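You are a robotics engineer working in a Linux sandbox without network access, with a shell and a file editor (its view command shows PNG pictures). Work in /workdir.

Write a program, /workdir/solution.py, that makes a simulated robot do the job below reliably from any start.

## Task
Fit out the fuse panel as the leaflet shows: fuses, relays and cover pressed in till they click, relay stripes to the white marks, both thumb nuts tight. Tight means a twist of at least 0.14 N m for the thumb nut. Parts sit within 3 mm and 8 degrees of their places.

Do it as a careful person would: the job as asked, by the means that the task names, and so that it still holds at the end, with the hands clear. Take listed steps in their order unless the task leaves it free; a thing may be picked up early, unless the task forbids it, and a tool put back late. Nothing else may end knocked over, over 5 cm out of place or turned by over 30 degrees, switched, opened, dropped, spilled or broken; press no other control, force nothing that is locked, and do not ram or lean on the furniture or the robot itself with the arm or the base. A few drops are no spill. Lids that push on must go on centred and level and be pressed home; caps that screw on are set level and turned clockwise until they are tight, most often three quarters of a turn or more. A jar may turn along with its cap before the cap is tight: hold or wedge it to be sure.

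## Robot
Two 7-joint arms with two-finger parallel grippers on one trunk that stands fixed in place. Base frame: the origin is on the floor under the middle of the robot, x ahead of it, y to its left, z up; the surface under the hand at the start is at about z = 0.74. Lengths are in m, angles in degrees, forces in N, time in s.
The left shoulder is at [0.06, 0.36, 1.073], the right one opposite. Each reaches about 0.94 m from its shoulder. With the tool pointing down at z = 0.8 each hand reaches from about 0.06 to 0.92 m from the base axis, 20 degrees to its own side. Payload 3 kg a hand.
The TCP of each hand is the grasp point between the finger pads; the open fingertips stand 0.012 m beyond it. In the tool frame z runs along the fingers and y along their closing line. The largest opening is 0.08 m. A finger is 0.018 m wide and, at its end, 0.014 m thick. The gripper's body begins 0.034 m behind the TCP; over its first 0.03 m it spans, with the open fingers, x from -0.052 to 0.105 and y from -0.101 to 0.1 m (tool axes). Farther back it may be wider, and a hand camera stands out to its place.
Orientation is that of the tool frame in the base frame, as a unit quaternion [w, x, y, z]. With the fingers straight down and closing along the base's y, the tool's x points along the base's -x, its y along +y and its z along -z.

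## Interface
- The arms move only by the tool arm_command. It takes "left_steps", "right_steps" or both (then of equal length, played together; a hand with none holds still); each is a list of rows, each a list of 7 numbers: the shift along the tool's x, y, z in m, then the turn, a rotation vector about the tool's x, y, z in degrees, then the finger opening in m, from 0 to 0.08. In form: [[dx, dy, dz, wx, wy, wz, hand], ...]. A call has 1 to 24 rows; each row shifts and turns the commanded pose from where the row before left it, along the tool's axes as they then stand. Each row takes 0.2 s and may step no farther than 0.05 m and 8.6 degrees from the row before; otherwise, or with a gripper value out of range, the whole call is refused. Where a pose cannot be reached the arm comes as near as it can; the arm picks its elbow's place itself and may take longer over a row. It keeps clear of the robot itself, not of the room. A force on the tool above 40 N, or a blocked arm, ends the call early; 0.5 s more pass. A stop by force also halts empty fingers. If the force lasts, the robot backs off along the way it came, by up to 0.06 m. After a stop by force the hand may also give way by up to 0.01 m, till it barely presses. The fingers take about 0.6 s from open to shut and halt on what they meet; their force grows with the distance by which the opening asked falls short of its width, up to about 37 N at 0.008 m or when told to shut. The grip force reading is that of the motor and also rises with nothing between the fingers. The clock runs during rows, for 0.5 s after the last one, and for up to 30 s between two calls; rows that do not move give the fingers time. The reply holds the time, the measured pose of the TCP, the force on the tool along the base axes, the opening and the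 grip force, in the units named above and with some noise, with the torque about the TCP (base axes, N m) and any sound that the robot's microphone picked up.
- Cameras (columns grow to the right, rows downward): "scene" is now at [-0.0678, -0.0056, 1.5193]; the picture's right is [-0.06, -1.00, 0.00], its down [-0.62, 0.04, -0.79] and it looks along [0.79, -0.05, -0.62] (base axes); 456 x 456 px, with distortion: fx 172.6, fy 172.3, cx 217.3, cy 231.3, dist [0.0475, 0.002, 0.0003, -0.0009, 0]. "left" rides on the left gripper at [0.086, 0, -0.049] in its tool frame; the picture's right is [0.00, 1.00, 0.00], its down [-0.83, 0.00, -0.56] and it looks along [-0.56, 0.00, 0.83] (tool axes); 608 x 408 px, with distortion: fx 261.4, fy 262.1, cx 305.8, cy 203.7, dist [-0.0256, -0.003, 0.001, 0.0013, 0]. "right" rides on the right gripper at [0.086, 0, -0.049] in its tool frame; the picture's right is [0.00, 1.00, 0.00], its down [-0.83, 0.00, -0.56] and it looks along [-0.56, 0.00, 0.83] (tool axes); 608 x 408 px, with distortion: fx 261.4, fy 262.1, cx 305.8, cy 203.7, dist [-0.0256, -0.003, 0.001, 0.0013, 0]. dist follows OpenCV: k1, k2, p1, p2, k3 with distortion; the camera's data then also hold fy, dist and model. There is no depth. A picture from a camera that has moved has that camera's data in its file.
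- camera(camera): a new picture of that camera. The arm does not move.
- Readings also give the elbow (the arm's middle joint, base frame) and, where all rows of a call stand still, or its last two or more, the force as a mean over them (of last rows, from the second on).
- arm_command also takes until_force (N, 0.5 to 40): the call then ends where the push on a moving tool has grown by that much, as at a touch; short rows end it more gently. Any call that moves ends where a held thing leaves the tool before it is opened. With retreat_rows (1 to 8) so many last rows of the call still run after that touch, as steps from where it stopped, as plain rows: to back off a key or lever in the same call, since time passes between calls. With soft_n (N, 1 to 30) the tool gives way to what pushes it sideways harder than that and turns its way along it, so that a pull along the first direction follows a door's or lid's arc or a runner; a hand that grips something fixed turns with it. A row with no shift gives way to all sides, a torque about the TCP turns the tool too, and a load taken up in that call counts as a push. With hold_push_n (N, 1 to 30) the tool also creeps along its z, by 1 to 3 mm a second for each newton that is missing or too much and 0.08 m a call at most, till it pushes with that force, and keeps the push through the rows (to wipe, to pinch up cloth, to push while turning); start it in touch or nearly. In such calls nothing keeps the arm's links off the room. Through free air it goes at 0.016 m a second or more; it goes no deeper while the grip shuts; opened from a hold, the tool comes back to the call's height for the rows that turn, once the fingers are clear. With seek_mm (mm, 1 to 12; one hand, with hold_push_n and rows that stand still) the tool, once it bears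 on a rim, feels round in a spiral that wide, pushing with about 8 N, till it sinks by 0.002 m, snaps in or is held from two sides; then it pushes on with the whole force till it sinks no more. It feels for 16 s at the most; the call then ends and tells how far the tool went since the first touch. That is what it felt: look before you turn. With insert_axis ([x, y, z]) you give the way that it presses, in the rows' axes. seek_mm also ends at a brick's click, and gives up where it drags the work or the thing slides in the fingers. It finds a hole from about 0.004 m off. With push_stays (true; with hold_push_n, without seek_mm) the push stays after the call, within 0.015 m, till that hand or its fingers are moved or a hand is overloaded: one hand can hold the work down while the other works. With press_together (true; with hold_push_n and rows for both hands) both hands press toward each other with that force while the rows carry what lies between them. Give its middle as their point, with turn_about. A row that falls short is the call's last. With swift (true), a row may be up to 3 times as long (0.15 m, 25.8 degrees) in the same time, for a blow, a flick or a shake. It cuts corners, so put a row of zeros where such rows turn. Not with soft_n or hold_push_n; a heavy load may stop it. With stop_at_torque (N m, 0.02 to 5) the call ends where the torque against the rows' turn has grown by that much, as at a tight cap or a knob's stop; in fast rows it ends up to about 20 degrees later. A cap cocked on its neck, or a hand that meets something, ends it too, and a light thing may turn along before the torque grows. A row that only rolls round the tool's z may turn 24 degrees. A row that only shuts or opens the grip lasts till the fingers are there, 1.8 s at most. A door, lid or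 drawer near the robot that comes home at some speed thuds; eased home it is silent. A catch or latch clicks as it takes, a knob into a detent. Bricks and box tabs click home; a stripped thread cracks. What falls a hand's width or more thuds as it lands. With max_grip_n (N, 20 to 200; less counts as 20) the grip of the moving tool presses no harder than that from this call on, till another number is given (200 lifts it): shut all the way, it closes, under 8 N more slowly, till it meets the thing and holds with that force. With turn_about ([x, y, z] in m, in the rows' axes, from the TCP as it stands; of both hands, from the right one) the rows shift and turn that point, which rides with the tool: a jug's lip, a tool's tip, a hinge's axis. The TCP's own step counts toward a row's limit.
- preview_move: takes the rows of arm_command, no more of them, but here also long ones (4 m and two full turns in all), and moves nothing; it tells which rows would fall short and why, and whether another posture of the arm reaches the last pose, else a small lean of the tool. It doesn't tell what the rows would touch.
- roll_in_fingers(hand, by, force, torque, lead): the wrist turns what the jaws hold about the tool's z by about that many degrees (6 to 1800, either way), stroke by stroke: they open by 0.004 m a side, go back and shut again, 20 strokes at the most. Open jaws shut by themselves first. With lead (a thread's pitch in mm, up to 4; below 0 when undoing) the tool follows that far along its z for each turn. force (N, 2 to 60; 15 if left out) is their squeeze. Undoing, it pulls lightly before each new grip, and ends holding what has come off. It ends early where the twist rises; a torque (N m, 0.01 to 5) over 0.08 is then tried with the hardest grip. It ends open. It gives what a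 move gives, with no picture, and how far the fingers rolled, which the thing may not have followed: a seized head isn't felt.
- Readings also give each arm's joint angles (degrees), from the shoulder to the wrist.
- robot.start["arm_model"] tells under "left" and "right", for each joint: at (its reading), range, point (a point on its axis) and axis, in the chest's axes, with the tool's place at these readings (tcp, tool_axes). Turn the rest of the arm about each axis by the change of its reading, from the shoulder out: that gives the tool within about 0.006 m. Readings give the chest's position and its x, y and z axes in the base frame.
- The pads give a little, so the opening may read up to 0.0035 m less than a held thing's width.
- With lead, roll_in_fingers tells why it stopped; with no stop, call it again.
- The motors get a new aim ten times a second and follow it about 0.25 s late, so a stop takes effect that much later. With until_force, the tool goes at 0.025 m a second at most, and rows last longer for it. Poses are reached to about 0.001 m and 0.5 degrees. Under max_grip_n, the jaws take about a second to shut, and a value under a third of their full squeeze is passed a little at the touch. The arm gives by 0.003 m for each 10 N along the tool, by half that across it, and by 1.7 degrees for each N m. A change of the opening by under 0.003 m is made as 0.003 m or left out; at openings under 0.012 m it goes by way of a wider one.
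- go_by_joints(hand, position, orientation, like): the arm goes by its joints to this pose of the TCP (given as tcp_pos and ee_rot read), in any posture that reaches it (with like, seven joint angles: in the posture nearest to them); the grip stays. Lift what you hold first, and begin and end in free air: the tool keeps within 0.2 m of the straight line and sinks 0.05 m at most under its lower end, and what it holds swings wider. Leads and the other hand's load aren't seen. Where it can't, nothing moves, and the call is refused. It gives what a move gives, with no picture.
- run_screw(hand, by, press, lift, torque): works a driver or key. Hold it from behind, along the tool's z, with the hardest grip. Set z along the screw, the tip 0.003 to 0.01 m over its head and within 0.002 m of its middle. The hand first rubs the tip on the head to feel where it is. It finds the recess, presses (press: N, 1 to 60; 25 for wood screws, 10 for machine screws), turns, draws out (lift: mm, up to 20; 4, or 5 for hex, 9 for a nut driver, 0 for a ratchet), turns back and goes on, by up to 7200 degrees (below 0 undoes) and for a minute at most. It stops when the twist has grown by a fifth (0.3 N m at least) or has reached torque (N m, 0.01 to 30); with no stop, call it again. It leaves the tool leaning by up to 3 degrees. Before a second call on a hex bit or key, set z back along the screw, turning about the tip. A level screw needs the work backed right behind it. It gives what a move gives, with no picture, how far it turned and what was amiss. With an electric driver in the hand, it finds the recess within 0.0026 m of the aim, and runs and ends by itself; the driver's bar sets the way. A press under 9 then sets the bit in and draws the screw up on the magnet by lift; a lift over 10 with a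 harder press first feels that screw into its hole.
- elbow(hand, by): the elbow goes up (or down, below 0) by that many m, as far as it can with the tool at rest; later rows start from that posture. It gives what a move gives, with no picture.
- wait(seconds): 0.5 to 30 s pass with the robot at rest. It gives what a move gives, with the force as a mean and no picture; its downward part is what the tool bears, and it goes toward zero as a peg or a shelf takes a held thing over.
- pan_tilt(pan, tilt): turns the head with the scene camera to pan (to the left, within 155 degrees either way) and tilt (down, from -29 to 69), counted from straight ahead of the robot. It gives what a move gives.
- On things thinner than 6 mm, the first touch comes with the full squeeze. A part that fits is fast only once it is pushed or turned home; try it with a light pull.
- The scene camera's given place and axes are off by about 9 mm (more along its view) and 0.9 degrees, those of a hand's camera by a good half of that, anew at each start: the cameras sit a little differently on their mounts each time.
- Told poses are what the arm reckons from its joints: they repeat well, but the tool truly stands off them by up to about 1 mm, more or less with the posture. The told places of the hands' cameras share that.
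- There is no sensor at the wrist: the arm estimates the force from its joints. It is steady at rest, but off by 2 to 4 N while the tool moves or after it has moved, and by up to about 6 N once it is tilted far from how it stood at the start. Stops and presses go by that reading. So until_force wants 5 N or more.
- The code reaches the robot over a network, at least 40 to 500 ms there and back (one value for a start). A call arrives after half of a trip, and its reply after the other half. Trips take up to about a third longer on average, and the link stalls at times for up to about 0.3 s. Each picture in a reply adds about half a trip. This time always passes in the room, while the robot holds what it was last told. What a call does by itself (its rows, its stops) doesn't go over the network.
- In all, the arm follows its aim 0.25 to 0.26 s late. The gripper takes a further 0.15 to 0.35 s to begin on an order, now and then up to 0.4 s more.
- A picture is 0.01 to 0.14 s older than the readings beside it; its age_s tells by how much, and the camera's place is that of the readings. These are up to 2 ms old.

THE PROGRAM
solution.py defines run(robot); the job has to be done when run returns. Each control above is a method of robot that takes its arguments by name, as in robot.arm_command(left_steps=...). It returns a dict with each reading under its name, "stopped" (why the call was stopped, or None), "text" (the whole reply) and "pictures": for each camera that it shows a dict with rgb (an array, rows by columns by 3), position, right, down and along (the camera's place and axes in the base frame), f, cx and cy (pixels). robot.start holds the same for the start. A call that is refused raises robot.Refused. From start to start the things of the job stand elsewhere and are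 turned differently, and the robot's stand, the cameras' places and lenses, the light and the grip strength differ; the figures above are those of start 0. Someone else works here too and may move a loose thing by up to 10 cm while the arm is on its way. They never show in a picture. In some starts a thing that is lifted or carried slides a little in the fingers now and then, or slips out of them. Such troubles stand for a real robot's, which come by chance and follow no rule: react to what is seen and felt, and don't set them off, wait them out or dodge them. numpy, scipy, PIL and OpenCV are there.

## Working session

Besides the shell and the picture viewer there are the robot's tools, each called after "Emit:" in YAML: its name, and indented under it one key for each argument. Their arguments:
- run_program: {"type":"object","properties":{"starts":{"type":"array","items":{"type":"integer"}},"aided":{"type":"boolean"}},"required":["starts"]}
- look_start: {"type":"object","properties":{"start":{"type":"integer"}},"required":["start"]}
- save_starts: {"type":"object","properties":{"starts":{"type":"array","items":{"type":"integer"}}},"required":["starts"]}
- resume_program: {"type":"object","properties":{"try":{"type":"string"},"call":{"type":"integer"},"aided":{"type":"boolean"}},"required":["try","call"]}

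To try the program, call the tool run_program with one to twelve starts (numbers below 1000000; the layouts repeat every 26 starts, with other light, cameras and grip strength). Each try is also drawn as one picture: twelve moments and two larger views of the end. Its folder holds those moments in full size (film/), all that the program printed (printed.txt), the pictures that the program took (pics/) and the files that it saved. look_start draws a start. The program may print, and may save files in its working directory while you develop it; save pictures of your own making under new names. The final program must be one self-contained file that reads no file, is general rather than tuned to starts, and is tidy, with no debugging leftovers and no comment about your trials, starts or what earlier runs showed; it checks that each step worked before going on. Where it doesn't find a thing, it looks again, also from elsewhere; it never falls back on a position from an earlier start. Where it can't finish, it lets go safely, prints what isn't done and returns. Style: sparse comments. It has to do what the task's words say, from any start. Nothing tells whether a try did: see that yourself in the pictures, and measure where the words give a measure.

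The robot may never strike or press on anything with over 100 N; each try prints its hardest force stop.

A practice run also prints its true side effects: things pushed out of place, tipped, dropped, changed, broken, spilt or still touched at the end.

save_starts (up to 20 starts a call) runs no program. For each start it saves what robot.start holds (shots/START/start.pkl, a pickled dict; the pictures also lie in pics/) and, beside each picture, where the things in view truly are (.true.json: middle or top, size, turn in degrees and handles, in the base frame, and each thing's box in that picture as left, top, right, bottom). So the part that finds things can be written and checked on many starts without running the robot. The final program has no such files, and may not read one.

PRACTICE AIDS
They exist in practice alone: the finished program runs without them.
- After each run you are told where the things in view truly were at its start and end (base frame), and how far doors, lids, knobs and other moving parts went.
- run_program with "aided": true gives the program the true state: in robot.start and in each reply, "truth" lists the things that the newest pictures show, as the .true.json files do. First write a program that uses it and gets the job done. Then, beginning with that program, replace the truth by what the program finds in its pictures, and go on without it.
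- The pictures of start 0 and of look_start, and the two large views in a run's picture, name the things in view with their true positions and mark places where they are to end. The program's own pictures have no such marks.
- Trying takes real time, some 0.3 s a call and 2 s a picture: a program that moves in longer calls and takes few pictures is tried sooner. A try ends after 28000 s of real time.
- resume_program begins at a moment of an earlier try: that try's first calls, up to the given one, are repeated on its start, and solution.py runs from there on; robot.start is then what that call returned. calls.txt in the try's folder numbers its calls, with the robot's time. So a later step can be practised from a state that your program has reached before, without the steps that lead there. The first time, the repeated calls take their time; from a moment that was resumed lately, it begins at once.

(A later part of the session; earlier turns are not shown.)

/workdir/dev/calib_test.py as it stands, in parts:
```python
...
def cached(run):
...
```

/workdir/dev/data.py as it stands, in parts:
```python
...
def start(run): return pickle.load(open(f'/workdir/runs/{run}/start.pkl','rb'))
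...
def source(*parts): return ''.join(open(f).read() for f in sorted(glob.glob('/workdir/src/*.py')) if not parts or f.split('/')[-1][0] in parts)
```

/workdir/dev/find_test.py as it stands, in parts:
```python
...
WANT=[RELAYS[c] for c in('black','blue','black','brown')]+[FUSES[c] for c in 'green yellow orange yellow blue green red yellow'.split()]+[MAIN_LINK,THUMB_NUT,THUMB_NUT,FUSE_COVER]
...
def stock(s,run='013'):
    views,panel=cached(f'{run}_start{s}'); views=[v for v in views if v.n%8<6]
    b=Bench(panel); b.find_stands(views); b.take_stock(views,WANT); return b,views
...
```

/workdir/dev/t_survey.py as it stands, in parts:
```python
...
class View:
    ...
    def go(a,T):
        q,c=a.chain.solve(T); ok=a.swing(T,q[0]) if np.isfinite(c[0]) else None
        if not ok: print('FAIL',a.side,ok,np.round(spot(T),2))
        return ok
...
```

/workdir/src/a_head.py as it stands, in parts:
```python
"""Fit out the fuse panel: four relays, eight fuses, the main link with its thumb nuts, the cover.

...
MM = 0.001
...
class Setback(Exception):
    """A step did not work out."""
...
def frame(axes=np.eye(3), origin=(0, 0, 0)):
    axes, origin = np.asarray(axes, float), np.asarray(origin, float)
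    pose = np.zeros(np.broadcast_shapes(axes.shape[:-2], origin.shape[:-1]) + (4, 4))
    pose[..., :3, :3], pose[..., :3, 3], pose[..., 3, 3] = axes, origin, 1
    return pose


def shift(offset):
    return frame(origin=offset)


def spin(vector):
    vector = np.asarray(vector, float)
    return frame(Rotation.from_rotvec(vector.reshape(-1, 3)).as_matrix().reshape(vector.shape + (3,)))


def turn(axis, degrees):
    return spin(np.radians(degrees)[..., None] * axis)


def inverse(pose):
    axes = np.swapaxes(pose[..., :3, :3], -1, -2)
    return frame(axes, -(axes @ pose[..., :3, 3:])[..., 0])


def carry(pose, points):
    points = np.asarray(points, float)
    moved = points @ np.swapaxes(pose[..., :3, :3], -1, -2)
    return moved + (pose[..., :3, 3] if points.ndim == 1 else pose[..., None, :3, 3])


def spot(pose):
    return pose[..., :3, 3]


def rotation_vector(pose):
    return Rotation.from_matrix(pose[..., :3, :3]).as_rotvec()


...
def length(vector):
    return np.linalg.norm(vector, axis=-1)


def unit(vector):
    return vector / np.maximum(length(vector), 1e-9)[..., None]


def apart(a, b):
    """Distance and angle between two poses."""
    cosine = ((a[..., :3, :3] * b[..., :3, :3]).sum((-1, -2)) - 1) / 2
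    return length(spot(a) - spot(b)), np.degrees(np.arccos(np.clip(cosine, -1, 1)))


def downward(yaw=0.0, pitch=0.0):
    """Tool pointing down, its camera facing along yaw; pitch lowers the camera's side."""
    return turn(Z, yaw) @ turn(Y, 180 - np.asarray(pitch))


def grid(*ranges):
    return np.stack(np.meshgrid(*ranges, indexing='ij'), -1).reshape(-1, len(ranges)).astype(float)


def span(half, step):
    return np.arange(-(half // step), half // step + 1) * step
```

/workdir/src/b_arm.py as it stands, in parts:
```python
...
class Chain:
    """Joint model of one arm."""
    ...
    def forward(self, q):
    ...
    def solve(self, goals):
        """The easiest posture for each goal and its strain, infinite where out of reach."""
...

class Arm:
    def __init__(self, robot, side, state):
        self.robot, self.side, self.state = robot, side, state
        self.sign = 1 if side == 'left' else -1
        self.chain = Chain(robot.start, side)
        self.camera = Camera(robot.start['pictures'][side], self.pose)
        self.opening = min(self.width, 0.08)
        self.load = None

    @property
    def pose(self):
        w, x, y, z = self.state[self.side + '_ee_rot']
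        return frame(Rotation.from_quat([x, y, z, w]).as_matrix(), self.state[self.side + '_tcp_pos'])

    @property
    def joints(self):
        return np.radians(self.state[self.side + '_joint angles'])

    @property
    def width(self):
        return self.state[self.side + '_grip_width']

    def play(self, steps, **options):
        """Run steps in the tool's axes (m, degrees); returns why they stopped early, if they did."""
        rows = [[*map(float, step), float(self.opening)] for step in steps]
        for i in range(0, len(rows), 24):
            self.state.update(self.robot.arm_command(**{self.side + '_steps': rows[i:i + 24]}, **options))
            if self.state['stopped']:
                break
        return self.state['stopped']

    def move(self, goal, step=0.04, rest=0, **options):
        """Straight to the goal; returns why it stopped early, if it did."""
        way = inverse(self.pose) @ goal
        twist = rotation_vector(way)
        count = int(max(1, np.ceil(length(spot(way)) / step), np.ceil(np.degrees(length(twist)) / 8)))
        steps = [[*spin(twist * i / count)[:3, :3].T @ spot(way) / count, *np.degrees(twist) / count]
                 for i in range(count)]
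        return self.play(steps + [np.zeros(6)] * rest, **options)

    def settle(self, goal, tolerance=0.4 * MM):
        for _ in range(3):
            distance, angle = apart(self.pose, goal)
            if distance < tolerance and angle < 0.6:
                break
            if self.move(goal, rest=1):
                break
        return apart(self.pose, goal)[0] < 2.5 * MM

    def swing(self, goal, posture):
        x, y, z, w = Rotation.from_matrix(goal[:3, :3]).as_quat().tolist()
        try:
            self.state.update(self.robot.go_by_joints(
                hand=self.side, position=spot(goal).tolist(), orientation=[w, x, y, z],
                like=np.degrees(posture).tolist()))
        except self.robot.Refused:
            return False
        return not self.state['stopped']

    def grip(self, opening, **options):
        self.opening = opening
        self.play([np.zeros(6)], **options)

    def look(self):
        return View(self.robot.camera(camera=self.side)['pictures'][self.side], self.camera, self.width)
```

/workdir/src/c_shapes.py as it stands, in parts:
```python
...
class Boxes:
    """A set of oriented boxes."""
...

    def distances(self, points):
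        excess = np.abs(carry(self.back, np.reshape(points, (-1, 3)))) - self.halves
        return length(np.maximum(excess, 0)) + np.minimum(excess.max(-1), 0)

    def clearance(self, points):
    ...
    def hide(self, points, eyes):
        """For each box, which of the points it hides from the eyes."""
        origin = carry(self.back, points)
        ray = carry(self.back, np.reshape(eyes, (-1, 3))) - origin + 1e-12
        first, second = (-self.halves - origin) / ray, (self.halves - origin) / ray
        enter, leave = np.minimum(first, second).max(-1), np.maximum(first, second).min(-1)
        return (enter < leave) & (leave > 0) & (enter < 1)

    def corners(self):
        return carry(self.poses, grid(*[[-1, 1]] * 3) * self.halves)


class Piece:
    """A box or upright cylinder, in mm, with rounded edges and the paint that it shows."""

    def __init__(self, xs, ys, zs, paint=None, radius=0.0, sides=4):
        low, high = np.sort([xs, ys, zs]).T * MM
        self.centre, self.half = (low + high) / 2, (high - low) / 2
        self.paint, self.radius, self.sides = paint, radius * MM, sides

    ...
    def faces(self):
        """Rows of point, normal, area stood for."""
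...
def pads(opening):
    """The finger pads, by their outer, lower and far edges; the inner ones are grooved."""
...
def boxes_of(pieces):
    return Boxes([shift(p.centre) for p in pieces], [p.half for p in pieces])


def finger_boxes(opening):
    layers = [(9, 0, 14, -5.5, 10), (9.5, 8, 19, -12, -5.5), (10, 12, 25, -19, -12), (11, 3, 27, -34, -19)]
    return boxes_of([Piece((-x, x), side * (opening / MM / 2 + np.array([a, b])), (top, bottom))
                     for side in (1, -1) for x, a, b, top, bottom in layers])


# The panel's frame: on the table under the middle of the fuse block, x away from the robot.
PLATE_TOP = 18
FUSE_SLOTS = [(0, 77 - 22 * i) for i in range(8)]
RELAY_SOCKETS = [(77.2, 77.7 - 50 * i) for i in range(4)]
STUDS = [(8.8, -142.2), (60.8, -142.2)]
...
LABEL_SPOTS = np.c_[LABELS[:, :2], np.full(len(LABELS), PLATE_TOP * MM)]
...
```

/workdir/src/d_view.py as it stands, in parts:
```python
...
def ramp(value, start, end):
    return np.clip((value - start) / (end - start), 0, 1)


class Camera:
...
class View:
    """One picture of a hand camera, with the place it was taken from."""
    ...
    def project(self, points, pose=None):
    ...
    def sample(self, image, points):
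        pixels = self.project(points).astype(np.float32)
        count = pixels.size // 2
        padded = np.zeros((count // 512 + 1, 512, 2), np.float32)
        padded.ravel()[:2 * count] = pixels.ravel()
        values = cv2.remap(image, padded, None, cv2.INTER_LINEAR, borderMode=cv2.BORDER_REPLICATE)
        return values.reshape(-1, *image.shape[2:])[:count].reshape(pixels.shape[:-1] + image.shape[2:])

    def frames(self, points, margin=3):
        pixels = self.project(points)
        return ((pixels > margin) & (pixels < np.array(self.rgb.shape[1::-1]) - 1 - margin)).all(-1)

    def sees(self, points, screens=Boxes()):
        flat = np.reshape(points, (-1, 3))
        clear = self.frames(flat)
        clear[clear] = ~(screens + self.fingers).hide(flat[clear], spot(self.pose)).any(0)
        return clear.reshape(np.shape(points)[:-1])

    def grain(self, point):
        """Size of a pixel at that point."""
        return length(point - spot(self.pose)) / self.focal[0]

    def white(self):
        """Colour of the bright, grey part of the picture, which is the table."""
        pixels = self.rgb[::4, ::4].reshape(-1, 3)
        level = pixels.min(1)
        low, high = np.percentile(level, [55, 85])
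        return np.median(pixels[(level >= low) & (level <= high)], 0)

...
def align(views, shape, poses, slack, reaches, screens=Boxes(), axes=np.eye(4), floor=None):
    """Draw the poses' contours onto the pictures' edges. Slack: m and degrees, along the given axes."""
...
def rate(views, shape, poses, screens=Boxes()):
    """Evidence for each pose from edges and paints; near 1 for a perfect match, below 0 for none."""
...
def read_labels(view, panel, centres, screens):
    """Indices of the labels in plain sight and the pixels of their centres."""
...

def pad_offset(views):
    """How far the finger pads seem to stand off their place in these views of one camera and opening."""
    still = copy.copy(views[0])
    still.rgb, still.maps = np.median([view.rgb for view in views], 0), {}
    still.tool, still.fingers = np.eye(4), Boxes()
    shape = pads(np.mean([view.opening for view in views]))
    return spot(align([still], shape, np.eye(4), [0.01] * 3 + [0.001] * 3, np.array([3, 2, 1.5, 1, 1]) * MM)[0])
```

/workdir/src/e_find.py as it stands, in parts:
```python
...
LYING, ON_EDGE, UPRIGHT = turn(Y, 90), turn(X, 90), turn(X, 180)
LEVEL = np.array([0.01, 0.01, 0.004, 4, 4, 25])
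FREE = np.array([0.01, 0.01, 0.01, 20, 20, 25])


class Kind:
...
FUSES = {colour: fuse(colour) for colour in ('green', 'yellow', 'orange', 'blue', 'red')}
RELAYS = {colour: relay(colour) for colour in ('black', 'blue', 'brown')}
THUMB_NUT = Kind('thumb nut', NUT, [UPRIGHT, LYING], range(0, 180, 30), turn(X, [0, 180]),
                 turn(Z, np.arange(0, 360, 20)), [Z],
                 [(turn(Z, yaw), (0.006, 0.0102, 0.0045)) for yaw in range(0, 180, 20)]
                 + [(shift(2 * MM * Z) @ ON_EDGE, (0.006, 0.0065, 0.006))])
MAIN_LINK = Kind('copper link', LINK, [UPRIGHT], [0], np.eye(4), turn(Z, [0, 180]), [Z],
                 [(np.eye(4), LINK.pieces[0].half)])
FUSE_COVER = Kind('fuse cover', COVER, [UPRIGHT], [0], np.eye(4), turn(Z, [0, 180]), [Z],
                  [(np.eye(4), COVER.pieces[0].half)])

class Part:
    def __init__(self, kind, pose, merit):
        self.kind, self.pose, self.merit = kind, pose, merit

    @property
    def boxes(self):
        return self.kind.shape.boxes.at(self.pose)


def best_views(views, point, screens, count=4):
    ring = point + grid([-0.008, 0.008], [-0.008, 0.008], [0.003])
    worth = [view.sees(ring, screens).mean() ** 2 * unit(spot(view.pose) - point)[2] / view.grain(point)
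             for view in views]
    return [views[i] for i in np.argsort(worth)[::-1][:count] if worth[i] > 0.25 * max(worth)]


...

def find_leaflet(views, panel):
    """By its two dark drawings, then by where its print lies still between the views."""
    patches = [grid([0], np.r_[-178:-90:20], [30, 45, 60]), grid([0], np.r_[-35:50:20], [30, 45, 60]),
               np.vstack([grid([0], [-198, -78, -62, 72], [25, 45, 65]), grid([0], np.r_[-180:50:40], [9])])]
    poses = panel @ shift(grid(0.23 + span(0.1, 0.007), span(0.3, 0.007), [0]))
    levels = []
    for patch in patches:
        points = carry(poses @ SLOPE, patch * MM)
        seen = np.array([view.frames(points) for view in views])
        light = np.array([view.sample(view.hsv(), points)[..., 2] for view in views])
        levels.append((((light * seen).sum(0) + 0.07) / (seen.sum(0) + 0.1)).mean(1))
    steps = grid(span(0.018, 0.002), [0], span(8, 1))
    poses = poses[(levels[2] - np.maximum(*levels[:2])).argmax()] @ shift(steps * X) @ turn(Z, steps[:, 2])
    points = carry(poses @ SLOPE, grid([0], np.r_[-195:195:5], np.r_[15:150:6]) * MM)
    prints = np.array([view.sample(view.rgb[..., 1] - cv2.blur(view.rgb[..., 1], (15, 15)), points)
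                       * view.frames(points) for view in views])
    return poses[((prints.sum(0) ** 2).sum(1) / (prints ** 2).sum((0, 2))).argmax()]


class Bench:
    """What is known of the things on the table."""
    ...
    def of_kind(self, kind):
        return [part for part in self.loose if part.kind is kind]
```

```bash
cd /workdir && python3 - <<'E'
p='src/c_shapes.py'; s=open(p).read()
s=s.replace('''    def distances(self, points):
        excess = np.abs(carry(self.back, np.reshape(points, (-1, 3)))) - self.halves
        return length(np.maximum(excess, 0)) + np.minimum(excess.max(-1), 0)
''','''    @staticmethod
    def outside(points, half):
        x, y, z = np.moveaxis(np.abs(points) - half, -1, 0)
        beyond = np.sqrt(np.maximum(x, 0) ** 2 + np.maximum(y, 0) ** 2 + np.maximum(z, 0) ** 2)
        return beyond + np.minimum(np.maximum(np.maximum(x, y), z), 0)

    def distances(self, points):
        return self.outside(carry(self.back, np.reshape(points, (-1, 3))), self.halves)

    def gaps(self, poses, cloud, limit=0.05):
        """For each pose of a cloud of points, its least distance to the boxes, up to the limit."""
        gaps, middle = np.full(len(poses), limit), cloud.mean(0)
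        nearby = self.distances(carry(poses, middle)) < length(cloud - middle).max() + limit
        for back, half, near in zip(self.back, self.halves, nearby):
            gaps[near] = np.minimum(gaps[near], self.outside(carry(back @ poses[near], cloud), half).min(1))
        return gaps
''')
s=s.replace('''    def corners(self):
        return carry(self.poses, grid(*[[-1, 1]] * 3) * self.halves)
''','''    def corners(self):
        return carry(self.poses, grid(*[[-1, 1]] * 3) * self.halves)

    def skin(self, pitch):
        """Points along the boxes' edges and over their far faces."""
        clouds = []
        for pose, half in zip(self.poses, self.halves[:, 0]):
            points = grid(*[np.linspace(-1, 1, int(np.ceil(2 * h / pitch)) + 1) for h in half])
            clouds.append(carry(pose, points[((np.abs(points) == 1).sum(1) > 1) | (points[:, 2] == 1)] * half))
        return np.vstack(clouds)
''')
old=s[s.index('def finger_boxes'):s.index("# The panel's frame")]
new='''def finger_boxes(opening, layers=((9, 0, 14, -5.5, 10), (9.5, 8, 19, -12, -5.5), (10, 12, 25, -19, -12),
                                  (11, 3, 27, -34, -19))):
    return boxes_of([Piece((-x, x), side * (opening / MM / 2 + np.array([a, b])), (top, bottom))
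                     for side in (1, -1) for x, a, b, top, bottom in layers])


def finger_tips(opening):
    return finger_boxes(opening, [(9, 0, 14, 11.9, 12)])


HAND = boxes_of([Piece((-32, 32), (-101, 101), (-105, -34)), Piece((-52, -32), (-12, 12), (-66, -34)),
                 Piece((32, 105), (-25, 25), (-80, -34))])
WRIST = boxes_of([Piece((-55, 55), (-55, 55), (-280, -105))])

'''
s=s.replace(old,new)
open(p,'w').write(s)

p='src/b_arm.py'; s=open(p).read()
s=s[:s.index('class Arm:')]+'''class Arm:
    def __init__(self, robot, side, state):
        self.robot, self.side, self.state = robot, side, state
        self.sign = 1 if side == 'left' else -1
        self.chain = Chain(robot.start, side)
        self.camera = Camera(robot.start['pictures'][side], self.pose)
        self.opening = min(self.width, 0.08)
        self.load, self.clicks = None, 0

    @property
    def pose(self):
        w, x, y, z = self.state[self.side + '_ee_rot']
        return frame(Rotation.from_quat([x, y, z, w]).as_matrix(), self.state[self.side + '_tcp_pos'])

    @property
    def joints(self):
        return np.radians(self.state[self.side + '_joint angles'])

    @property
    def width(self):
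        return self.state[self.side + '_grip_width']

    def free_roll(self, joints):
        """How many degrees the wrist can roll back and on, about the tool's z, from that posture."""
        tool, axes, _ = self.chain.forward(joints[None])
        room = np.degrees([joints[6] - self.chain.low[6], self.chain.high[6] - joints[6]]) - 15
        return room if axes[0, 6] @ tool[0, :3, 2] > 0 else room[::-1]

    def play(self, steps, **options):
        """Run steps in the tool's axes (m, degrees); returns why they stopped early, if they did."""
        rows = [[*map(float, step), float(self.opening)] for step in steps]
        for i in range(0, len(rows), 24):
            self.state.update(self.robot.arm_command(**{self.side + '_steps': rows[i:i + 24]}, **options))
            self.clicks += any(word in self.state['text'].partition('heard')[2] for word in ('snap', 'click'))
            if self.state['stopped']:
                break
        return self.state['stopped']

    def move(self, goal, step=0.03, rest=0, **options):
        """Straight to the goal; returns why it stopped early, if it did."""
        way = inverse(self.pose) @ goal
        twist = rotation_vector(way)
        count = int(max(1, np.ceil(length(spot(way)) / step), np.ceil(np.degrees(length(twist)) / 8)))
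        steps = [[*spin(twist * i / count)[:3, :3].T @ spot(way) / count, *np.degrees(twist) / count]
                 for i in range(count)]
        return self.play(steps + [np.zeros(6)] * rest, **options)

    def rise(self, height, **options):
        return self.move(shift(height * Z) @ self.pose, **options)

    def roll(self, degrees, step, **options):
        count = int(np.ceil(abs(degrees) / step))
        return self.play([[0, 0, 0, 0, 0, degrees / count]] * count, **options)

    def settle(self, goal, tolerance=0.4 * MM):
        for _ in range(3):
            distance, angle = apart(self.pose, goal)
            if distance < tolerance and angle < 0.6 or self.move(goal, rest=1):
                break
        if apart(self.pose, goal)[0] > 3 * MM:
            raise Setback('the hand did not get to its place')

    def swing(self, goal, posture):
        x, y, z, w = Rotation.from_matrix(goal[:3, :3]).as_quat().tolist()
        try:
            self.state.update(self.robot.go_by_joints(
                hand=self.side, position=spot(goal).tolist(), orientation=[w, x, y, z],
                like=np.degrees(posture).tolist()))
        except self.robot.Refused:
            return False
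        return not self.state['stopped']

    def grip(self, opening, **options):
        self.opening = min(opening, 0.08)
        self.play([np.zeros(6)], **options)

    def holds(self):
        return self.load is not None and abs(self.width + MM - self.load.width) < 4 * MM

    def look(self):
        self.play([np.zeros(6)])
        return View(self.robot.camera(camera=self.side)['pictures'][self.side], self.camera, self.width)
'''
open(p,'w').write(s)

p='src/e_find.py'; s=open(p).read()
s=s.replace('''class Part:
    def __init__(self, kind, pose, merit):
        self.kind, self.pose, self.merit = kind, pose, merit
''','''class Part:
    """A part on the table; or, with the width that it is gripped by, in the frame of the tool that holds it."""

    def __init__(self, kind, pose, merit=0.0, width=0.0):
        self.kind, self.pose, self.merit, self.width = kind, pose, merit, width
''')
s=s.replace('''def find_leaflet(''','''def find_held(view, load, screens):
    """The load's pose in the tool's frame as the view shows it; it can slide and pivot between the pads."""
    shape, steps = load.kind.shape, grid([-5, 0, 5], [0], [-4, 0, 4])
    poses = view.tool @ shift(steps * MM) @ load.pose
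    poses = align([view], shape, poses, HELD, np.array([3, 2.5, 2, 1.5]) * MM, screens, view.tool)
    poses = poses[np.argsort(-rate([view], shape, poses, screens))[:2]]
    if load.kind.family == 'relay':
        poses = (poses[:, None] @ turn(Z, [0, 90, 180, 270])).reshape(-1, 4, 4)
    poses = align([view], shape, poses, HELD, np.array([1.5, 1, 0.7, 0.7]) * MM, screens, view.tool)
    held = inverse(view.tool) @ poses
    distance, angle = apart(held, load.pose)
    merits = rate([view], shape, poses, screens) - 8 * distance - 0.001 * np.minimum(angle, 60)
    return Part(load.kind, held[merits.argmax()], merits.max(), load.width)


def find_leaflet(''')
s=s.replace('''FREE = np.array([0.01, 0.01, 0.01, 20, 20, 25])
''','''FREE = np.array([0.01, 0.01, 0.01, 20, 20, 25])
HELD = np.array([0.005, 0.0003, 0.004, 0.4, 10, 0.4])
''')
open(p,'w').write(s)

p='src/d_view.py'; s=open(p).read()
s=s.replace('''def pad_offset(''','''def panel_offset(view, panel, screens):
    """How far the panel seems to stand off its place, which shows the arm's own error at this pose."""
    index, pixels = read_labels(view, panel, LABEL_SPOTS, screens)
    spots = carry(panel, LABEL_SPOTS[index])

    def misses(scaled):
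        return np.r_[(view.project(spots + scaled * MM) - pixels).ravel() / 0.4, scaled / [1, 1, 0.7]]

    return least_squares(misses, np.zeros(3), loss='soft_l1').x * MM


def pad_offset(''')
open(p,'w').write(s)
E
cat > src/f_plan.py <<'E'


# ---------------------------------------------------------------- planning

class Seat:
    """A part's place on the panel. In mm: x, y, z of its body's middle; the height over that at which
    it first can touch the panel; and the one at which the hand may let go."""

    def __init__(self, name, kind, place, yaw, entry, proud=0.0):
        self.name, self.kind = name, kind
        self.pose = shift(np.multiply(place, MM)) @ turn(Z, yaw) @ UPRIGHT
        self.entry, self.proud = entry * MM, proud * MM


# In the leaflet's order.
SEATS = [
    *[Seat(f'{colour} relay {i + 1}', RELAYS[colour], (*RELAY_SOCKETS[i], 44), 90, 10)
      for i, colour in enumerate(('black', 'blue', 'black', 'brown'))],
    *[Seat(f'{colour} fuse {i + 1}', FUSES[colour], (*FUSE_SLOTS[i], 44.5), 90, 10.5)
      for i, colour in enumerate(('green', 'yellow', 'orange', 'yellow', 'blue', 'green', 'red', 'yellow'))],
    Seat('main link', MAIN_LINK, (*np.mean(STUDS, 0), 30), 0, 11.5, 5),
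    *[Seat(f'thumb nut {i + 1}', THUMB_NUT, (*stud, 40.5), 0, 8, 5) for i, stud in enumerate(STUDS)],
    Seat('fuse cover', FUSE_COVER, (0, 0, 41), 90, 35)]

BODY_CLOUD = np.vstack([HAND.skin(0.016), WRIST.skin(0.06)])
PAD = grid(np.r_[-7.5:8:3], [0], np.r_[-4.5:9:1]) * MM
LEANS = np.vstack([downward(0, np.arange(-42, 21, 2)), downward() @ turn(X, [-22, -11, 11, 22])])
HOVER = 0.045


def finger_cloud(opening):
    return np.vstack([finger_boxes(opening).skin(0.01), finger_tips(opening).skin(0.0036)])


def degrees_from(cosine):
    return np.degrees(np.arccos(np.clip(cosine, -1, 1)))


def grasps(part, floor, face, half):
    """Tool poses that put the pads on a pair of the part's faces, and the area in mm2 that they'd meet."""
    target, tools = part.pose @ face, []
    line = target[:3, 1]
    lines = [line, unit(line * [1, 1, 0])][:1 + (abs(line[2]) > 0.08)]
    tips = finger_tips(2 * half[1] + 0.014).corners().reshape(-1, 3)
    offsets = {'nut': [0], 'link': [0, 8, -8], 'cover': [0, 30, -30, 60, -60]}.get(
        part.kind.family, [0, 5, -5, 8.5, -8.5, 10.5, -10.5])
    for closing in [side * line for line in lines for side in (1, -1)]:
        down = unit(closing * closing[2] - Z)
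        base = frame(np.c_[np.cross(closing, down), closing, down], spot(target))
        local = inverse(base) @ target
        square = (np.degrees(np.arctan2(local[2, 0], local[0, 0])) + 45) % 90 - 45
        pitches = [square] + [pitch for pitch in (-40, -30, -20, -10, 0, 10, 20) if abs(pitch - square) > 4]
        pitch, along, bite = grid(pitches, offsets, [-12, -9, -6, -3, 0, 2, 4, 5.5]).T
        depth = (6 - bite) * MM - np.abs(local[2, :3]) @ half
        poses = base @ shift(np.c_[along * MM, 0 * along, depth]) @ turn(Y, -pitch) @ shift(-6 * MM * Z)
        sunk = np.maximum(floor + 1.5 * MM - carry(poses, tips)[..., 2].min(1), 0)
        poses = shift(sunk[:, None] * down / down[2]) @ poses
        tools.append(poses[np.unique(np.c_[pitch, along, np.round(spot(poses)[:, 2] / MM)], True, axis=0)[1]])
    tools, areas = np.vstack(tools), []
    for side in (1, -1):
        margin = half - np.abs(carry(inverse(target) @ tools, PAD + side * half[1] * Y))
        areas.append(3 * (ramp(margin[..., 0], -MM, MM) * ramp(margin[..., 2], -MM, MM)).sum(1))
    areas = np.minimum(*areas)
    return tools[areas > 14], areas[areas > 14]


def squared(held, face):
    """The part's pose in the tool's frame once the jaws have centred it."""
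    target = held @ face
    line = target[:3, 1] * np.sign(target[1, 1])
    return frame((spin(np.cross(line, Y)) @ target)[:3, :3], spot(target) * [1, 0, 1]) @ inverse(face)


def best_lean(kind, held):
    """For loads: how far they are left from lying properly, in degrees, and the lean of the tool for that."""
    misfit = degrees_from(-((LEANS[:, None] @ held)[..., 2, :3] @ kind.downs.T).min(-1))
    return misfit.min(0), LEANS[misfit.argmin(0)]


def handover(load):
    """The taking hand's pose in the giving hand's frame, to hold the load by its head; None if it can't."""
    kind, axis = load.kind, load.pose[:3, 2]
    angle = degrees_from(axis[2])
    if angle < 84 or abs(axis[1]) > 0.15 or (axis[0] < 0 and angle < 170) or kind is MAIN_LINK:
        return None
    across = unit(np.cross(axis, Y))
    head = frame(np.c_[across, np.cross(axis, across), axis], spot(load.pose) - kind.half[2] * axis)
    if kind is THUMB_NUT:
        return head @ turn(Z, 90) @ shift(-2 * MM * Z) if angle > 170 else None
    if kind.family != 'relay' and abs(load.pose[1, 1]) < 0.9:
        return None
    takers = head @ shift(-np.outer([3, 4, 5], Z) * MM) @ turn(Y, -max(98 - angle, 0))
    gaps = (finger_boxes(load.width) + finger_tips(load.width)).gaps(takers, finger_cloud(load.width + 0.006))
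    return takers[np.argmax(gaps > min(2 * MM, gaps.max() - 1e-6))] if gaps.max() > 1.2 * MM else None


class Planner:
    def __init__(self, bench, arms):
        self.bench, self.arms = bench, arms

    def room(self, tools, opening, without=None, load=None):
        """For each tool pose, the least gap between the hand, with its load, and the things on the table."""
        obstacles, table = self.bench.obstacles(without), self.bench.table
        fingers = finger_cloud(opening)
        if load is not None:
            fingers = np.vstack([fingers, load.boxes.skin(0.015)])
        lowest = [carry(tools, cloud)[..., 2].min(1) - table for cloud in (fingers, BODY_CLOUD)]
        return np.min([obstacles.gaps(tools, fingers, 0.03), obstacles.gaps(tools, BODY_CLOUD, 0.035) - 4 * MM,
                       np.maximum(5 * lowest[0], lowest[0]), lowest[1] - 3 * MM], 0)

    def seating(self, arm, load, seat):
        """The load's pose at its seat and the arm's posture for that; None if this grip can't put it there."""
        kind = load.kind
        if degrees_from(load.pose[2, 2]) > (4 if kind is THUMB_NUT else 16) or abs(spot(load.pose)[0]) > 0.012:
            return None
        if kind.family in ('fuse', 'nut') and abs(load.pose[1, 1] if kind.family == 'fuse' else 1) < 0.9:
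            return None
        places = self.bench.panel @ seat.pose @ kind.alike
        tools = shift(seat.proud * Z) @ places @ inverse(load.pose)
        postures, strain = arm.chain.solve(tools)
        if kind is THUMB_NUT:
            strain += [0.05 * abs(arm.free_roll(posture)[0] - 10) for posture in postures]
        strain[self.room(tools, load.width + 0.008) < -0.3 * MM] = np.inf
        best = strain.argmin()
        return (places[best], postures[best]) if np.isfinite(strain[best]) else None

    def can_finish(self, arm, load, seat):
        """Whether the load can go to its seat from this grip, at once or by way of the other hand."""
        if self.seating(arm, load, seat):
            return True
        taker = handover(load)
        other = self.arms[arm is self.arms[0]]
        return taker is not None and bool(
            self.seating(other, Part(load.kind, inverse(taker) @ load.pose, width=load.width), seat))

    def grasp(self, part, seat, failed):
        """The best way to pick the part up: arm, tool pose, posture, opening and the load to expect."""
        kind, floor, options = part.kind, self.bench.floor(spot(part.pose)), []
        for face, half in kind.grips:
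            if abs((part.pose @ face)[2, 1]) > 0.55:
                continue
            tools, areas = grasps(part, floor, face, np.array(half))
            if not len(tools):
                continue
            width, held = 2 * half[1], inverse(tools) @ part.pose
            rooms = np.array([self.room(tools, width + 2 * gap, part) for gap in (0.007, 0.003, 0)])
            rooms = np.minimum(rooms[:2], rooms[2]) / MM
            ease = 0.4 * np.minimum(rooms, 4) + 1.5 * np.minimum(rooms, 0) + [[0.7], [0]]
            scores = (ease.max(0) + 0.6 * np.log2(np.minimum(areas, 160) / 20) - degrees_from(-tools[:, 2, 2]) / 40
                      - degrees_from(np.abs((held @ face)[:, 1, 1])) / 15 - 15 * np.abs(spot(held)[:, 0])
                      - best_lean(kind, held)[0] / 25)
            for pose in failed:
                distance, angle = apart(tools, pose)
                scores -= 1.5 * (distance < 0.02) * (angle < 25)
            _, first, group = np.unique(np.round(tools[:, :3, :3].reshape(-1, 9), 2), True, True, axis=0)
            for arm in self.arms:
                total = scores - 0.4 * arm.chain.solve(tools[first])[1][group.ravel()]
                options += [(total[i], arm, tools[i], width + (0.014, 0.006)[ease[:, i].argmax()],
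                             Part(kind, squared(held[i], face), width=width))
                            for i in np.flatnonzero(np.isfinite(total) & (rooms.max(0) > -2.5))]
        options.sort(key=lambda option: -option[0])
        fallback, checked = None, 0
        for score, arm, tool, opening, load in options:
            if checked > 40 or fallback and score < fallback[0] - 3:
                break
            direct = load.pose[2, 2] > 0.95 or handover(load) is not None
            if fallback and not direct:
                continue
            postures, strain = arm.chain.solve(np.array([tool @ shift(-HOVER * Z), tool]))
            if np.isfinite(strain).all():
                choice = arm, tool, postures[0], opening, load
                checked += 1
                if direct and self.can_finish(arm, load, seat):
                    return choice
                fallback = fallback or (score, choice)
        if fallback is None:
            raise Setback('no way to grip it')
        return fallback[1]

    def siding(self, arm):
        """A tool pose that puts the load down in the clear, lying the way that is easiest to take up."""
        load = arm.load
        lean = best_lean(load.kind, load.pose[None])[1][0]
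        cloud = load.boxes.skin(0.015)
        lowest = carry(lean, np.vstack([cloud, finger_cloud(load.width + 0.02), BODY_CLOUD]))[:, 2].min()
        x, y, yaw = grid(np.r_[0.41:0.58:0.02], span(0.36, 0.02), range(0, 360, 30)).T
        tools = shift(np.c_[x, y, 0 * x + self.bench.table + MM - lowest]) @ turn(Z, yaw) @ lean
        costs = 4 * np.hypot(x - 0.48, y) - 60 * self.bench.obstacles().gaps(tools, cloud)
        costs += (tools @ load.pose)[:, 0, 2]
        best = np.argsort(costs)
        tools, costs = (a[np.r_[best[:40], best[40:1000:16]]] for a in (tools, costs))
        postures, strain = arm.chain.solve(tools)
        costs += 0.4 * strain + 10 * (self.room(tools, load.width + 0.02) < 0)
        return tools[costs.argmin()], postures[costs.argmin()]

    def lookouts(self, point, distance):
        """An arm and two poses from which its camera sees the point well, from different sides."""
        yaw, pitch = grid(range(0, 360, 30), [0, -22, 12]).T
        fixtures, best = self.bench.fixtures(), (np.inf, None, None)
        ring = point + grid([-0.015, 0.015], [-0.015, 0.015], [0.005])
        for arm in self.arms:
            tools = aimed(arm, point, distance, yaw, pitch)
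            postures, strain = arm.chain.solve(tools)
            eyes = spot(tools @ arm.camera.mount)
            hidden = np.array([fixtures.hide(ring, eye).any(0).mean() for eye in eyes])
            costs = np.where(self.room(tools, 0.08) > 0.015, 0.5 * strain + np.abs(pitch) / 40 + 2 * hidden, np.inf)
            rays = unit(eyes - point)
            pairs = costs + costs[:, None] + np.abs(degrees_from(rays @ rays.T) - 55) / 10
            pairs += 0.02 * np.abs(postures - arm.joints).sum(1)[:, None]
            order = list(np.unravel_index(pairs.argmin(), pairs.shape))
            if pairs.min() < best[0]:
                best = pairs.min(), arm, zip(tools[order], postures[order])
        if best[1] is None:
            raise Setback('it is out of reach')
        return best[1:]

    def clear_swing(self, arm, postures):
        """Whether the hand stays clear while the joints go evenly from each posture to the next."""
        path = np.vstack([np.linspace(a, b, int(np.abs(b - a).max() / 0.06) + 4) for a, b in zip(postures, postures[1:])])
        return self.room(arm.chain.forward(path)[0], arm.width, load=arm.load).min() > 0.018


def aimed(arm, point, distance, yaw, pitch):
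    """The tool pose that has the point in the middle of the camera's picture."""
    camera = downward(yaw, pitch) @ arm.camera.mount
    return shift(point - distance * camera[..., :3, 2] - spot(camera)) @ downward(yaw, pitch)
E
cat > dev/plan_test.py <<'E'
from find_test import *
exec(source('b','f'))
class R:
    def __init__(s,run): s.start=start(run)
for s in map(int,sys.argv[1:]):
    import os
    f=f'/workdir/tmp/bench{s}.pkl'
    if not os.path.exists(f):
        b,views=stock(s); pickle.dump((b.panel,b.stands.poses,b.stands.halves,b.leaflet.poses,b.leaflet.halves,[(p.kind.name,p.pose,p.merit) for p in b.loose]),open(f,'wb'))
    d=pickle.load(open(f,'rb')); b=Bench(d[0]); b.stands=Boxes(d[1],d[2]); b.leaflet=Boxes(d[3],d[4]); K={k.name:k for k in WANT}
    b.loose=[Part(K[n],P,m) for n,P,m in d[5]]
    r=R(f'013_start{s}'); st=dict(r.start); arms=[Arm(r,h,st) for h in('left','right')]; pl=Planner(b,arms); row=[]; t=time.time()
    for seat in SEATS:
        part=b.of_kind(seat.kind)[0]
        try:
            a,_=pl.lookouts(spot(part.pose),.17)
            arm,tool,q,op,load=pl.grasp(part,seat,[]); ok=pl.can_finish(arm,load,seat)
            room=min(pl.room(tool[None],w,part)[0] for w in(op,load.width))*1e3; tilt=degrees_from(-tool[2,2])
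            txt=f"{seat.name.split()[1][0]}{arm.side[0].upper()}"+('' if ok else '*')+(f' t{tilt:.0f}' if tilt>6 else '')+(f' r{room:.1f}' if room<3.9 else '')+(' len' if load.width>.03 and seat.kind.family!='cover' else '')+(' narrow' if op-load.width<.01 else '')
            if not ok: arm.load=load; T,_=pl.siding(arm); txt+=f' ->{spot(T)[0]:.2f},{spot(T)[1]:.2f}'; arm.load=None
            row.append(txt)
        except Setback as e: row.append(f'!!{seat.name} {e} {spot(part.pose)}')
        b.loose.remove(part); b.fitted.append(Part(seat.kind,b.panel@seat.pose))
    print(s,f'{time.time()-t:.0f}s',' | '.join(row),flush=True)
E
cd dev && time python3 plan_test.py 0
```

```text
0 10s rR | rR* ->0.41,0.04 | rR | rR* t10 len ->0.41,0.04 | fR | fR* t20 ->0.41,0.04 | fL | fL | fL | fR | fL | fR | lR t8 r1.9 | nR | nR | cL
real	0m23.418s
user	0m24.387s
sys	0m1.197s
```

```bash
cd /workdir/dev && (python3 plan_test.py 1 2 3 4 5 > ../tmp/a.txt 2>&1 &  python3 plan_test.py 6 7 8 9 10 11 > ../tmp/b.txt 2>&1; wait); cat ../tmp/a.txt ../tmp/b.txt
```

```text
1 14s rR | rR | rL* t10 r3.9 ->0.47,-0.02 | rR* t10 len ->0.45,-0.02 | fL | fL t10 | fL t10 | fL* t20 ->0.47,-0.02 | fL | fL r2.9 narrow | fL* t12 ->0.47,0.00 | fL t18 | lR r2.5 | nL t12 | nR | cL
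2 13s rR | rR | rR r1.7 | rR | fR | fL* t10 ->0.47,0.02 | fL* r3.9 ->0.47,0.02 | fR | fL* r3.9 len ->0.49,0.02 | !!green fuse 6 no way to grip it [0.76 0.11 0.75] | fL | !!yellow fuse 8 no way to grip it [0.76 0.06 0.75] | lR r2.4 | nR | nR t7 | cL* t30 ->0.49,0.00
3 13s rR | rR t11 | rR* len ->0.41,0.08 | rR | fL* r1.6 narrow ->0.45,-0.04 | fL | fL r3.7 | fL | fR | fR* r3.8 narrow ->0.47,0.00 | !!red fuse 7 no way to grip it [0.66 0.16 0.74] | fL* ->0.49,0.00 | lR r2.6 | nR | nR | cL
4 14s rR t10 | rR t11 | rR | rR* len ->0.47,0.00 | fL* t30 r1.1 ->0.49,0.00 | !!yellow fuse 2 no way to grip it [ 0.79 -0.    0.75] | fL | fL r0.3 | fR* len ->0.47,0.00 | !!green fuse 6 no way to grip it [0.85 0.15 0.74] | fL | fR* t30 ->0.49,0.00 | lR | nR r3.5 | nR | cL
5 10s rR | rR* t10 ->0.47,0.00 | rR | rR | fL | fL | fL | fL* t30 ->0.47,0.00 | !!blue fuse 5 no way to grip it [0.76 0.1  0.75] | fL* t10 r3.7 ->0.47,0.00 | fL* r-1.7 len ->0.47,-0.02 | !!yellow fuse 8 no way to grip it [0.55 0.01 0.74] | lR r2.3 | nR | nR r3.6 | cL t10
6 10s rR* t20 ->0.49,0.00 | rR | rR t10 | rR | fL | fL | fL* t18 r-1.7 len ->0.49,0.00 | fL* len ->0.49,0.00 | fL | !!green fuse 6 no way to grip it [0.55 0.1  0.74] | fL | fL* t17 r-0.5 ->0.49,0.00 | lR r2.3 | nR | nR | cL r3.6
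7 11s rR* len ->0.49,0.12 | rR t10 | rR | rR | fL | fL | fL* t20 r0.2 len narrow ->0.43,0.02 | !!yellow fuse 4 no way to grip it [0.74 0.16 0.75] | fR r-1.7 | !!green fuse 6 no way to grip it [0.83 0.08 0.74] | fL | !!yellow fuse 8 no way to grip it [ 0.79 -0.02  0.75] | lR r1.6 | nR | nL t13 | cL* t30 ->0.49,0.00
8 9s rR t10 | rR | rR | rR | fL | fL | fR | fL | fR* t40 r-2.1 ->0.45,0.00 | fL r3.1 narrow | !!red fuse 7 no way to grip it [0.82 0.11 0.74] | fL* t20 r-0.2 ->0.49,0.00 | lR r2.8 | nR | nR | cL t10 r3.5
9 11s rR t20 | rR* t10 ->0.49,0.12 | rR | rL* t10 len ->0.41,-0.04 | fR | fL | fL | fL | fL | !!green fuse 6 no way to grip it [0.88 0.29 0.74] | fL* t20 r-2.4 narrow ->0.49,0.00 | fL | lR r1.6 | nR | nL | cL
10 10s rR t20 r-0.3 | rR | rR | rR | fL | !!yellow fuse 2 no way to grip it [0.93 0.26 0.74] | fL | fL | !!blue fuse 5 no way to grip it [0.73 0.15 0.74] | fL t18 | fL r-0.5 narrow | !!yellow fuse 8 no way to grip it [0.86 0.23 0.75] | lR r1.7 | nR | nR* t10 ->0.49,0.00 | cL
11 10s rR | rR | rR | rR* t20 r2.0 len ->0.41,-0.02 | fL | fL* ->0.41,0.00 | fL* ->0.41,0.00 | fL* r-2.0 len narrow ->0.41,0.00 | fL | fL | fL | fL* t10 ->0.41,0.00 | lR r2.0 | nL | nR t20 | cL
```

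```bash
cd /workdir/dev && cat > bench.py <<'E'
from find_test import *
exec(source('b','f'))
class R:
    def __init__(s,run): s.start=start(run)
def bench(s):
    d=pickle.load(open(f'/workdir/tmp/bench{s}.pkl','rb')); b=Bench(d[0]); b.stands=Boxes(d[1],d[2]); b.leaflet=Boxes(d[3],d[4]); K={k.name:k for k in WANT}
    b.loose=[Part(K[n],P,m) for n,P,m in d[5]]
    r=R(f'013_start{s}'); st=dict(r.start); arms=[Arm(r,h,st) for h in('left','right')]
    return b,Planner(b,arms),arms
def wire(im,v,boxes,proj,col):
    for c in boxes.corners():
        u=proj(c)
        for i in range(8):
            for k in(1,2,4):
                if not i&k: cv2.line(im,tuple(np.round(u[i]).astype(int)),tuple(np.round(u[i|k]).astype(int)),col,1)
def ortho(views,c,half,z,res,boxes=None,screens=Boxes(),rank=0):
    v=best_views(views,np.r_[c[:2],z],screens,6); v=v[min(rank,len(v)-1)]
    xs=c[0]-span(half,res); ys=c[1]-span(half,res); P=grid(xs,ys,[z]).reshape(len(xs),len(ys),3)
    im=(v.sample(v.rgb,P)/v.white()*220).clip(0,255).astype('u1')[...,::-1].copy(); e=spot(v.pose)
    def proj(p):
        q=e+(p-e)*((z-e[2])/(p[:,2:]-e[2])); return np.c_[(ys[0]-q[:,1])/res,(xs[0]-q[:,0])/res]
    for bx,col in boxes or []: wire(im,v,bx,proj,col)
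    return im
E
cat > ../tmp/t.py <<'E'
import sys; sys.path.insert(0,'/workdir/dev')
from bench import *
ims=[]
for s,x,y in [(2,.76,.11),(2,.76,.06),(3,.66,.16),(4,.79,0),(4,.85,.15),(5,.76,.1),(5,.55,.01),(6,.55,.1),(7,.74,.16),(7,.83,.08),(7,.79,-.02),(8,.82,.11),(9,.88,.29),(10,.93,.26),(10,.73,.15),(10,.86,.23)]:
    b,pl,arms=bench(s); views,_=cached(f'013_start{s}'); p=min(b.loose,key=lambda p:length(spot(p.pose)[:2]-[x,y]))
    im=ortho(views,spot(p.pose),.06,.746,.0004,[(p.boxes,(255,0,255)),((PANEL.boxes.at(b.panel)+b.stands).near(spot(p.pose),.03),(255,255,0))],b.fixtures())
    cv2.putText(im,f'{s} {p.kind.name} t{degrees_from(abs(p.pose[2,0])):.0f}',(3,12),0,.45,(0,0,255)); ims.append(im)
cv2.imwrite('/workdir/tmp/m.png',np.vstack([np.hstack(ims[i:i+4]) for i in range(0,16,4)]))
E
python3 ../tmp/t.py
```

```text
(no output)
```

View /workdir/tmp/m.png

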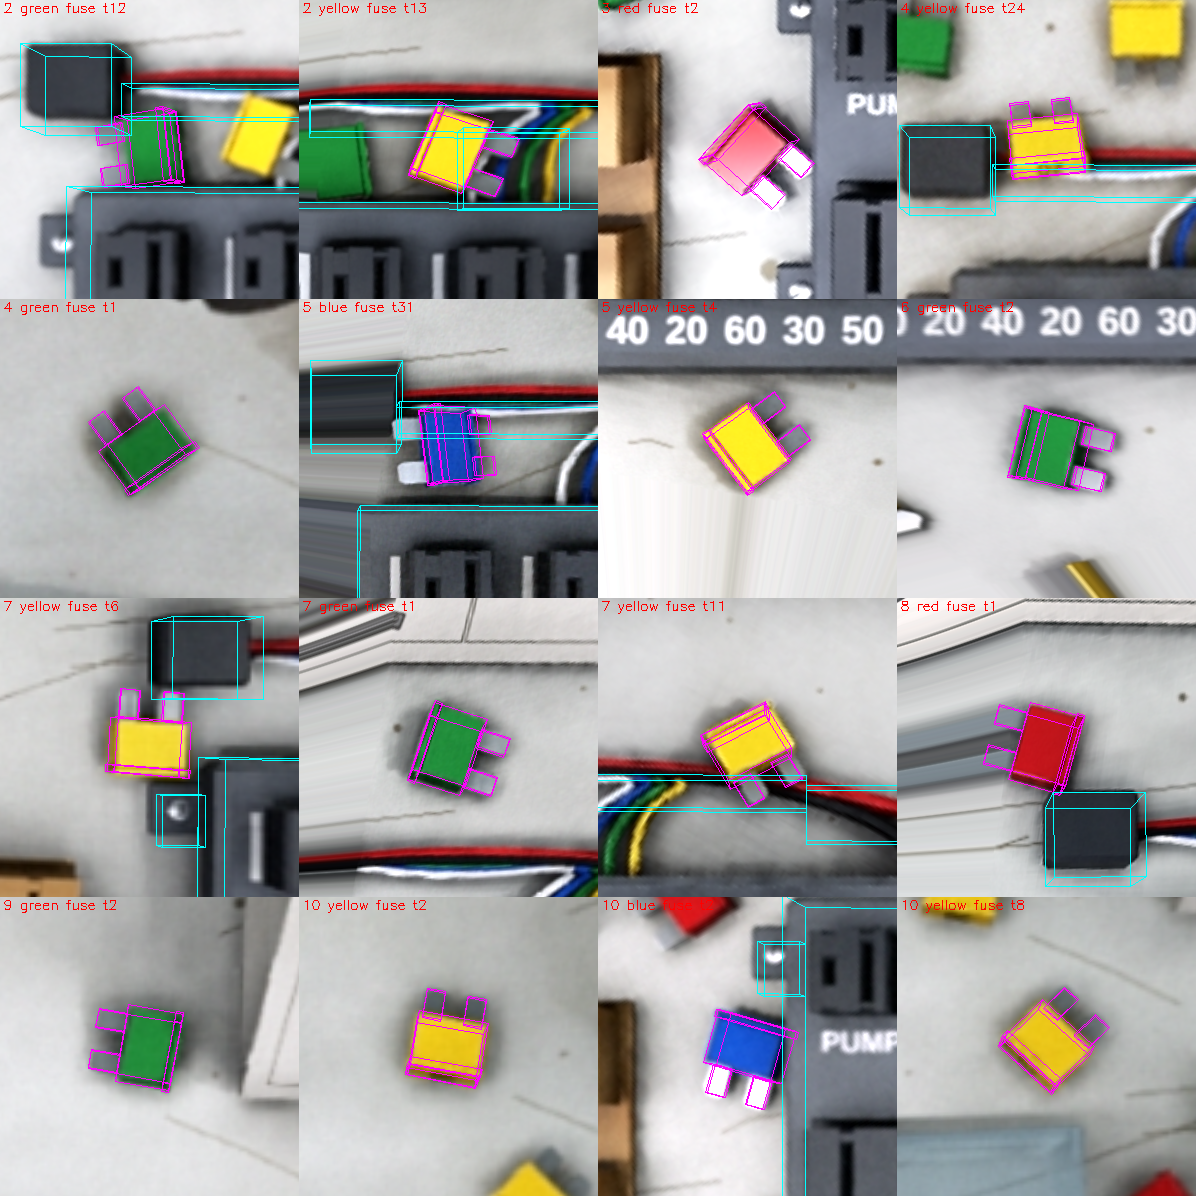

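```bash
cd /workdir/dev && cat > ../tmp/t.py <<'E'
import sys; sys.path.insert(0,'/workdir/dev')
from bench import *
xs=np.arange(185,95,-.25); ys=np.arange(140,-175,-.25); data=[]
for s in range(12):
    views,panel=cached(f'013_start{s}')
    for v in views:
        if v.n%8<6 and v.grain(carry(panel,[.14,0,0]))<1.3*MM: data.append((v,panel))
print(len(data))
def stack(z,xs,ys):
    S=[]
    for v,panel in data:
        P=carry(panel,grid(xs,ys,[z])*MM).reshape(len(xs),len(ys),3)
        g=v.sample(v.rgb,P)/v.white(); ok=v.frames(P)
        P2=P[::8,::8]; m=v.sees(P2,Boxes(panel@PANEL.boxes.poses[:7],PANEL.boxes.halves[:7])); m=np.repeat(np.repeat(m,8,0),8,1)[:len(xs),:len(ys)]
        g[~(ok&m)]=np.nan; S.append(g.astype('f4'))
    return np.array(S)
zs=np.arange(0,22,1.5); cost=[];med=[]
x2,y2=xs[::2],ys[::2]
for z in zs:
    S=stack(z,x2,y2); m=np.nanmedian(S,0); c=np.nanmean(np.minimum(np.abs(S-m).sum(-1),.6),0); cost.append(cv2.GaussianBlur(np.nan_to_num(c),(0,0),3)); med.append(m)
k=np.argmin(cost,0); med=np.array(med); best=np.take_along_axis(med,k[None,...,None],0)[0]
im=cv2.resize((np.nan_to_num(best)**.7*220).clip(0,255).astype('u1')[...,::-1],None,fx=2,fy=2,interpolation=cv2.INTER_CUBIC)
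hm=cv2.resize(cv2.applyColorMap((zs[k]*11.5).astype('u1'),cv2.COLORMAP_TURBO),None,fx=2,fy=2,interpolation=0)
for x in range(100,185,10):
    for I in(im,hm): cv2.putText(I,str(x),(0,int((185-x)*4)+4),0,.35,(255,0,255))
    for y in range(-170,141,10):
        u=(int((140-y)*4),int((185-x)*4)); cv2.circle(im,u,1,(255,0,255),-1)
        if x==180: cv2.putText(im,str(y),(u[0]-10,10),0,.3,(255,0,255))
        if best[u[1]//2,min(u[0]//2,best.shape[1]-1)].min()<.55: cv2.putText(hm,f'{zs[k[u[1]//2,min(u[0]//2,k.shape[1]-1)]]:.0f}',(u[0]-5,u[1]+4),0,.35,(255,255,255))
cv2.imwrite('/workdir/tmp/m.png',np.vstack([im,hm]))
E
python3 ../tmp/t.py 2>/dev/null
```

```text
54
```

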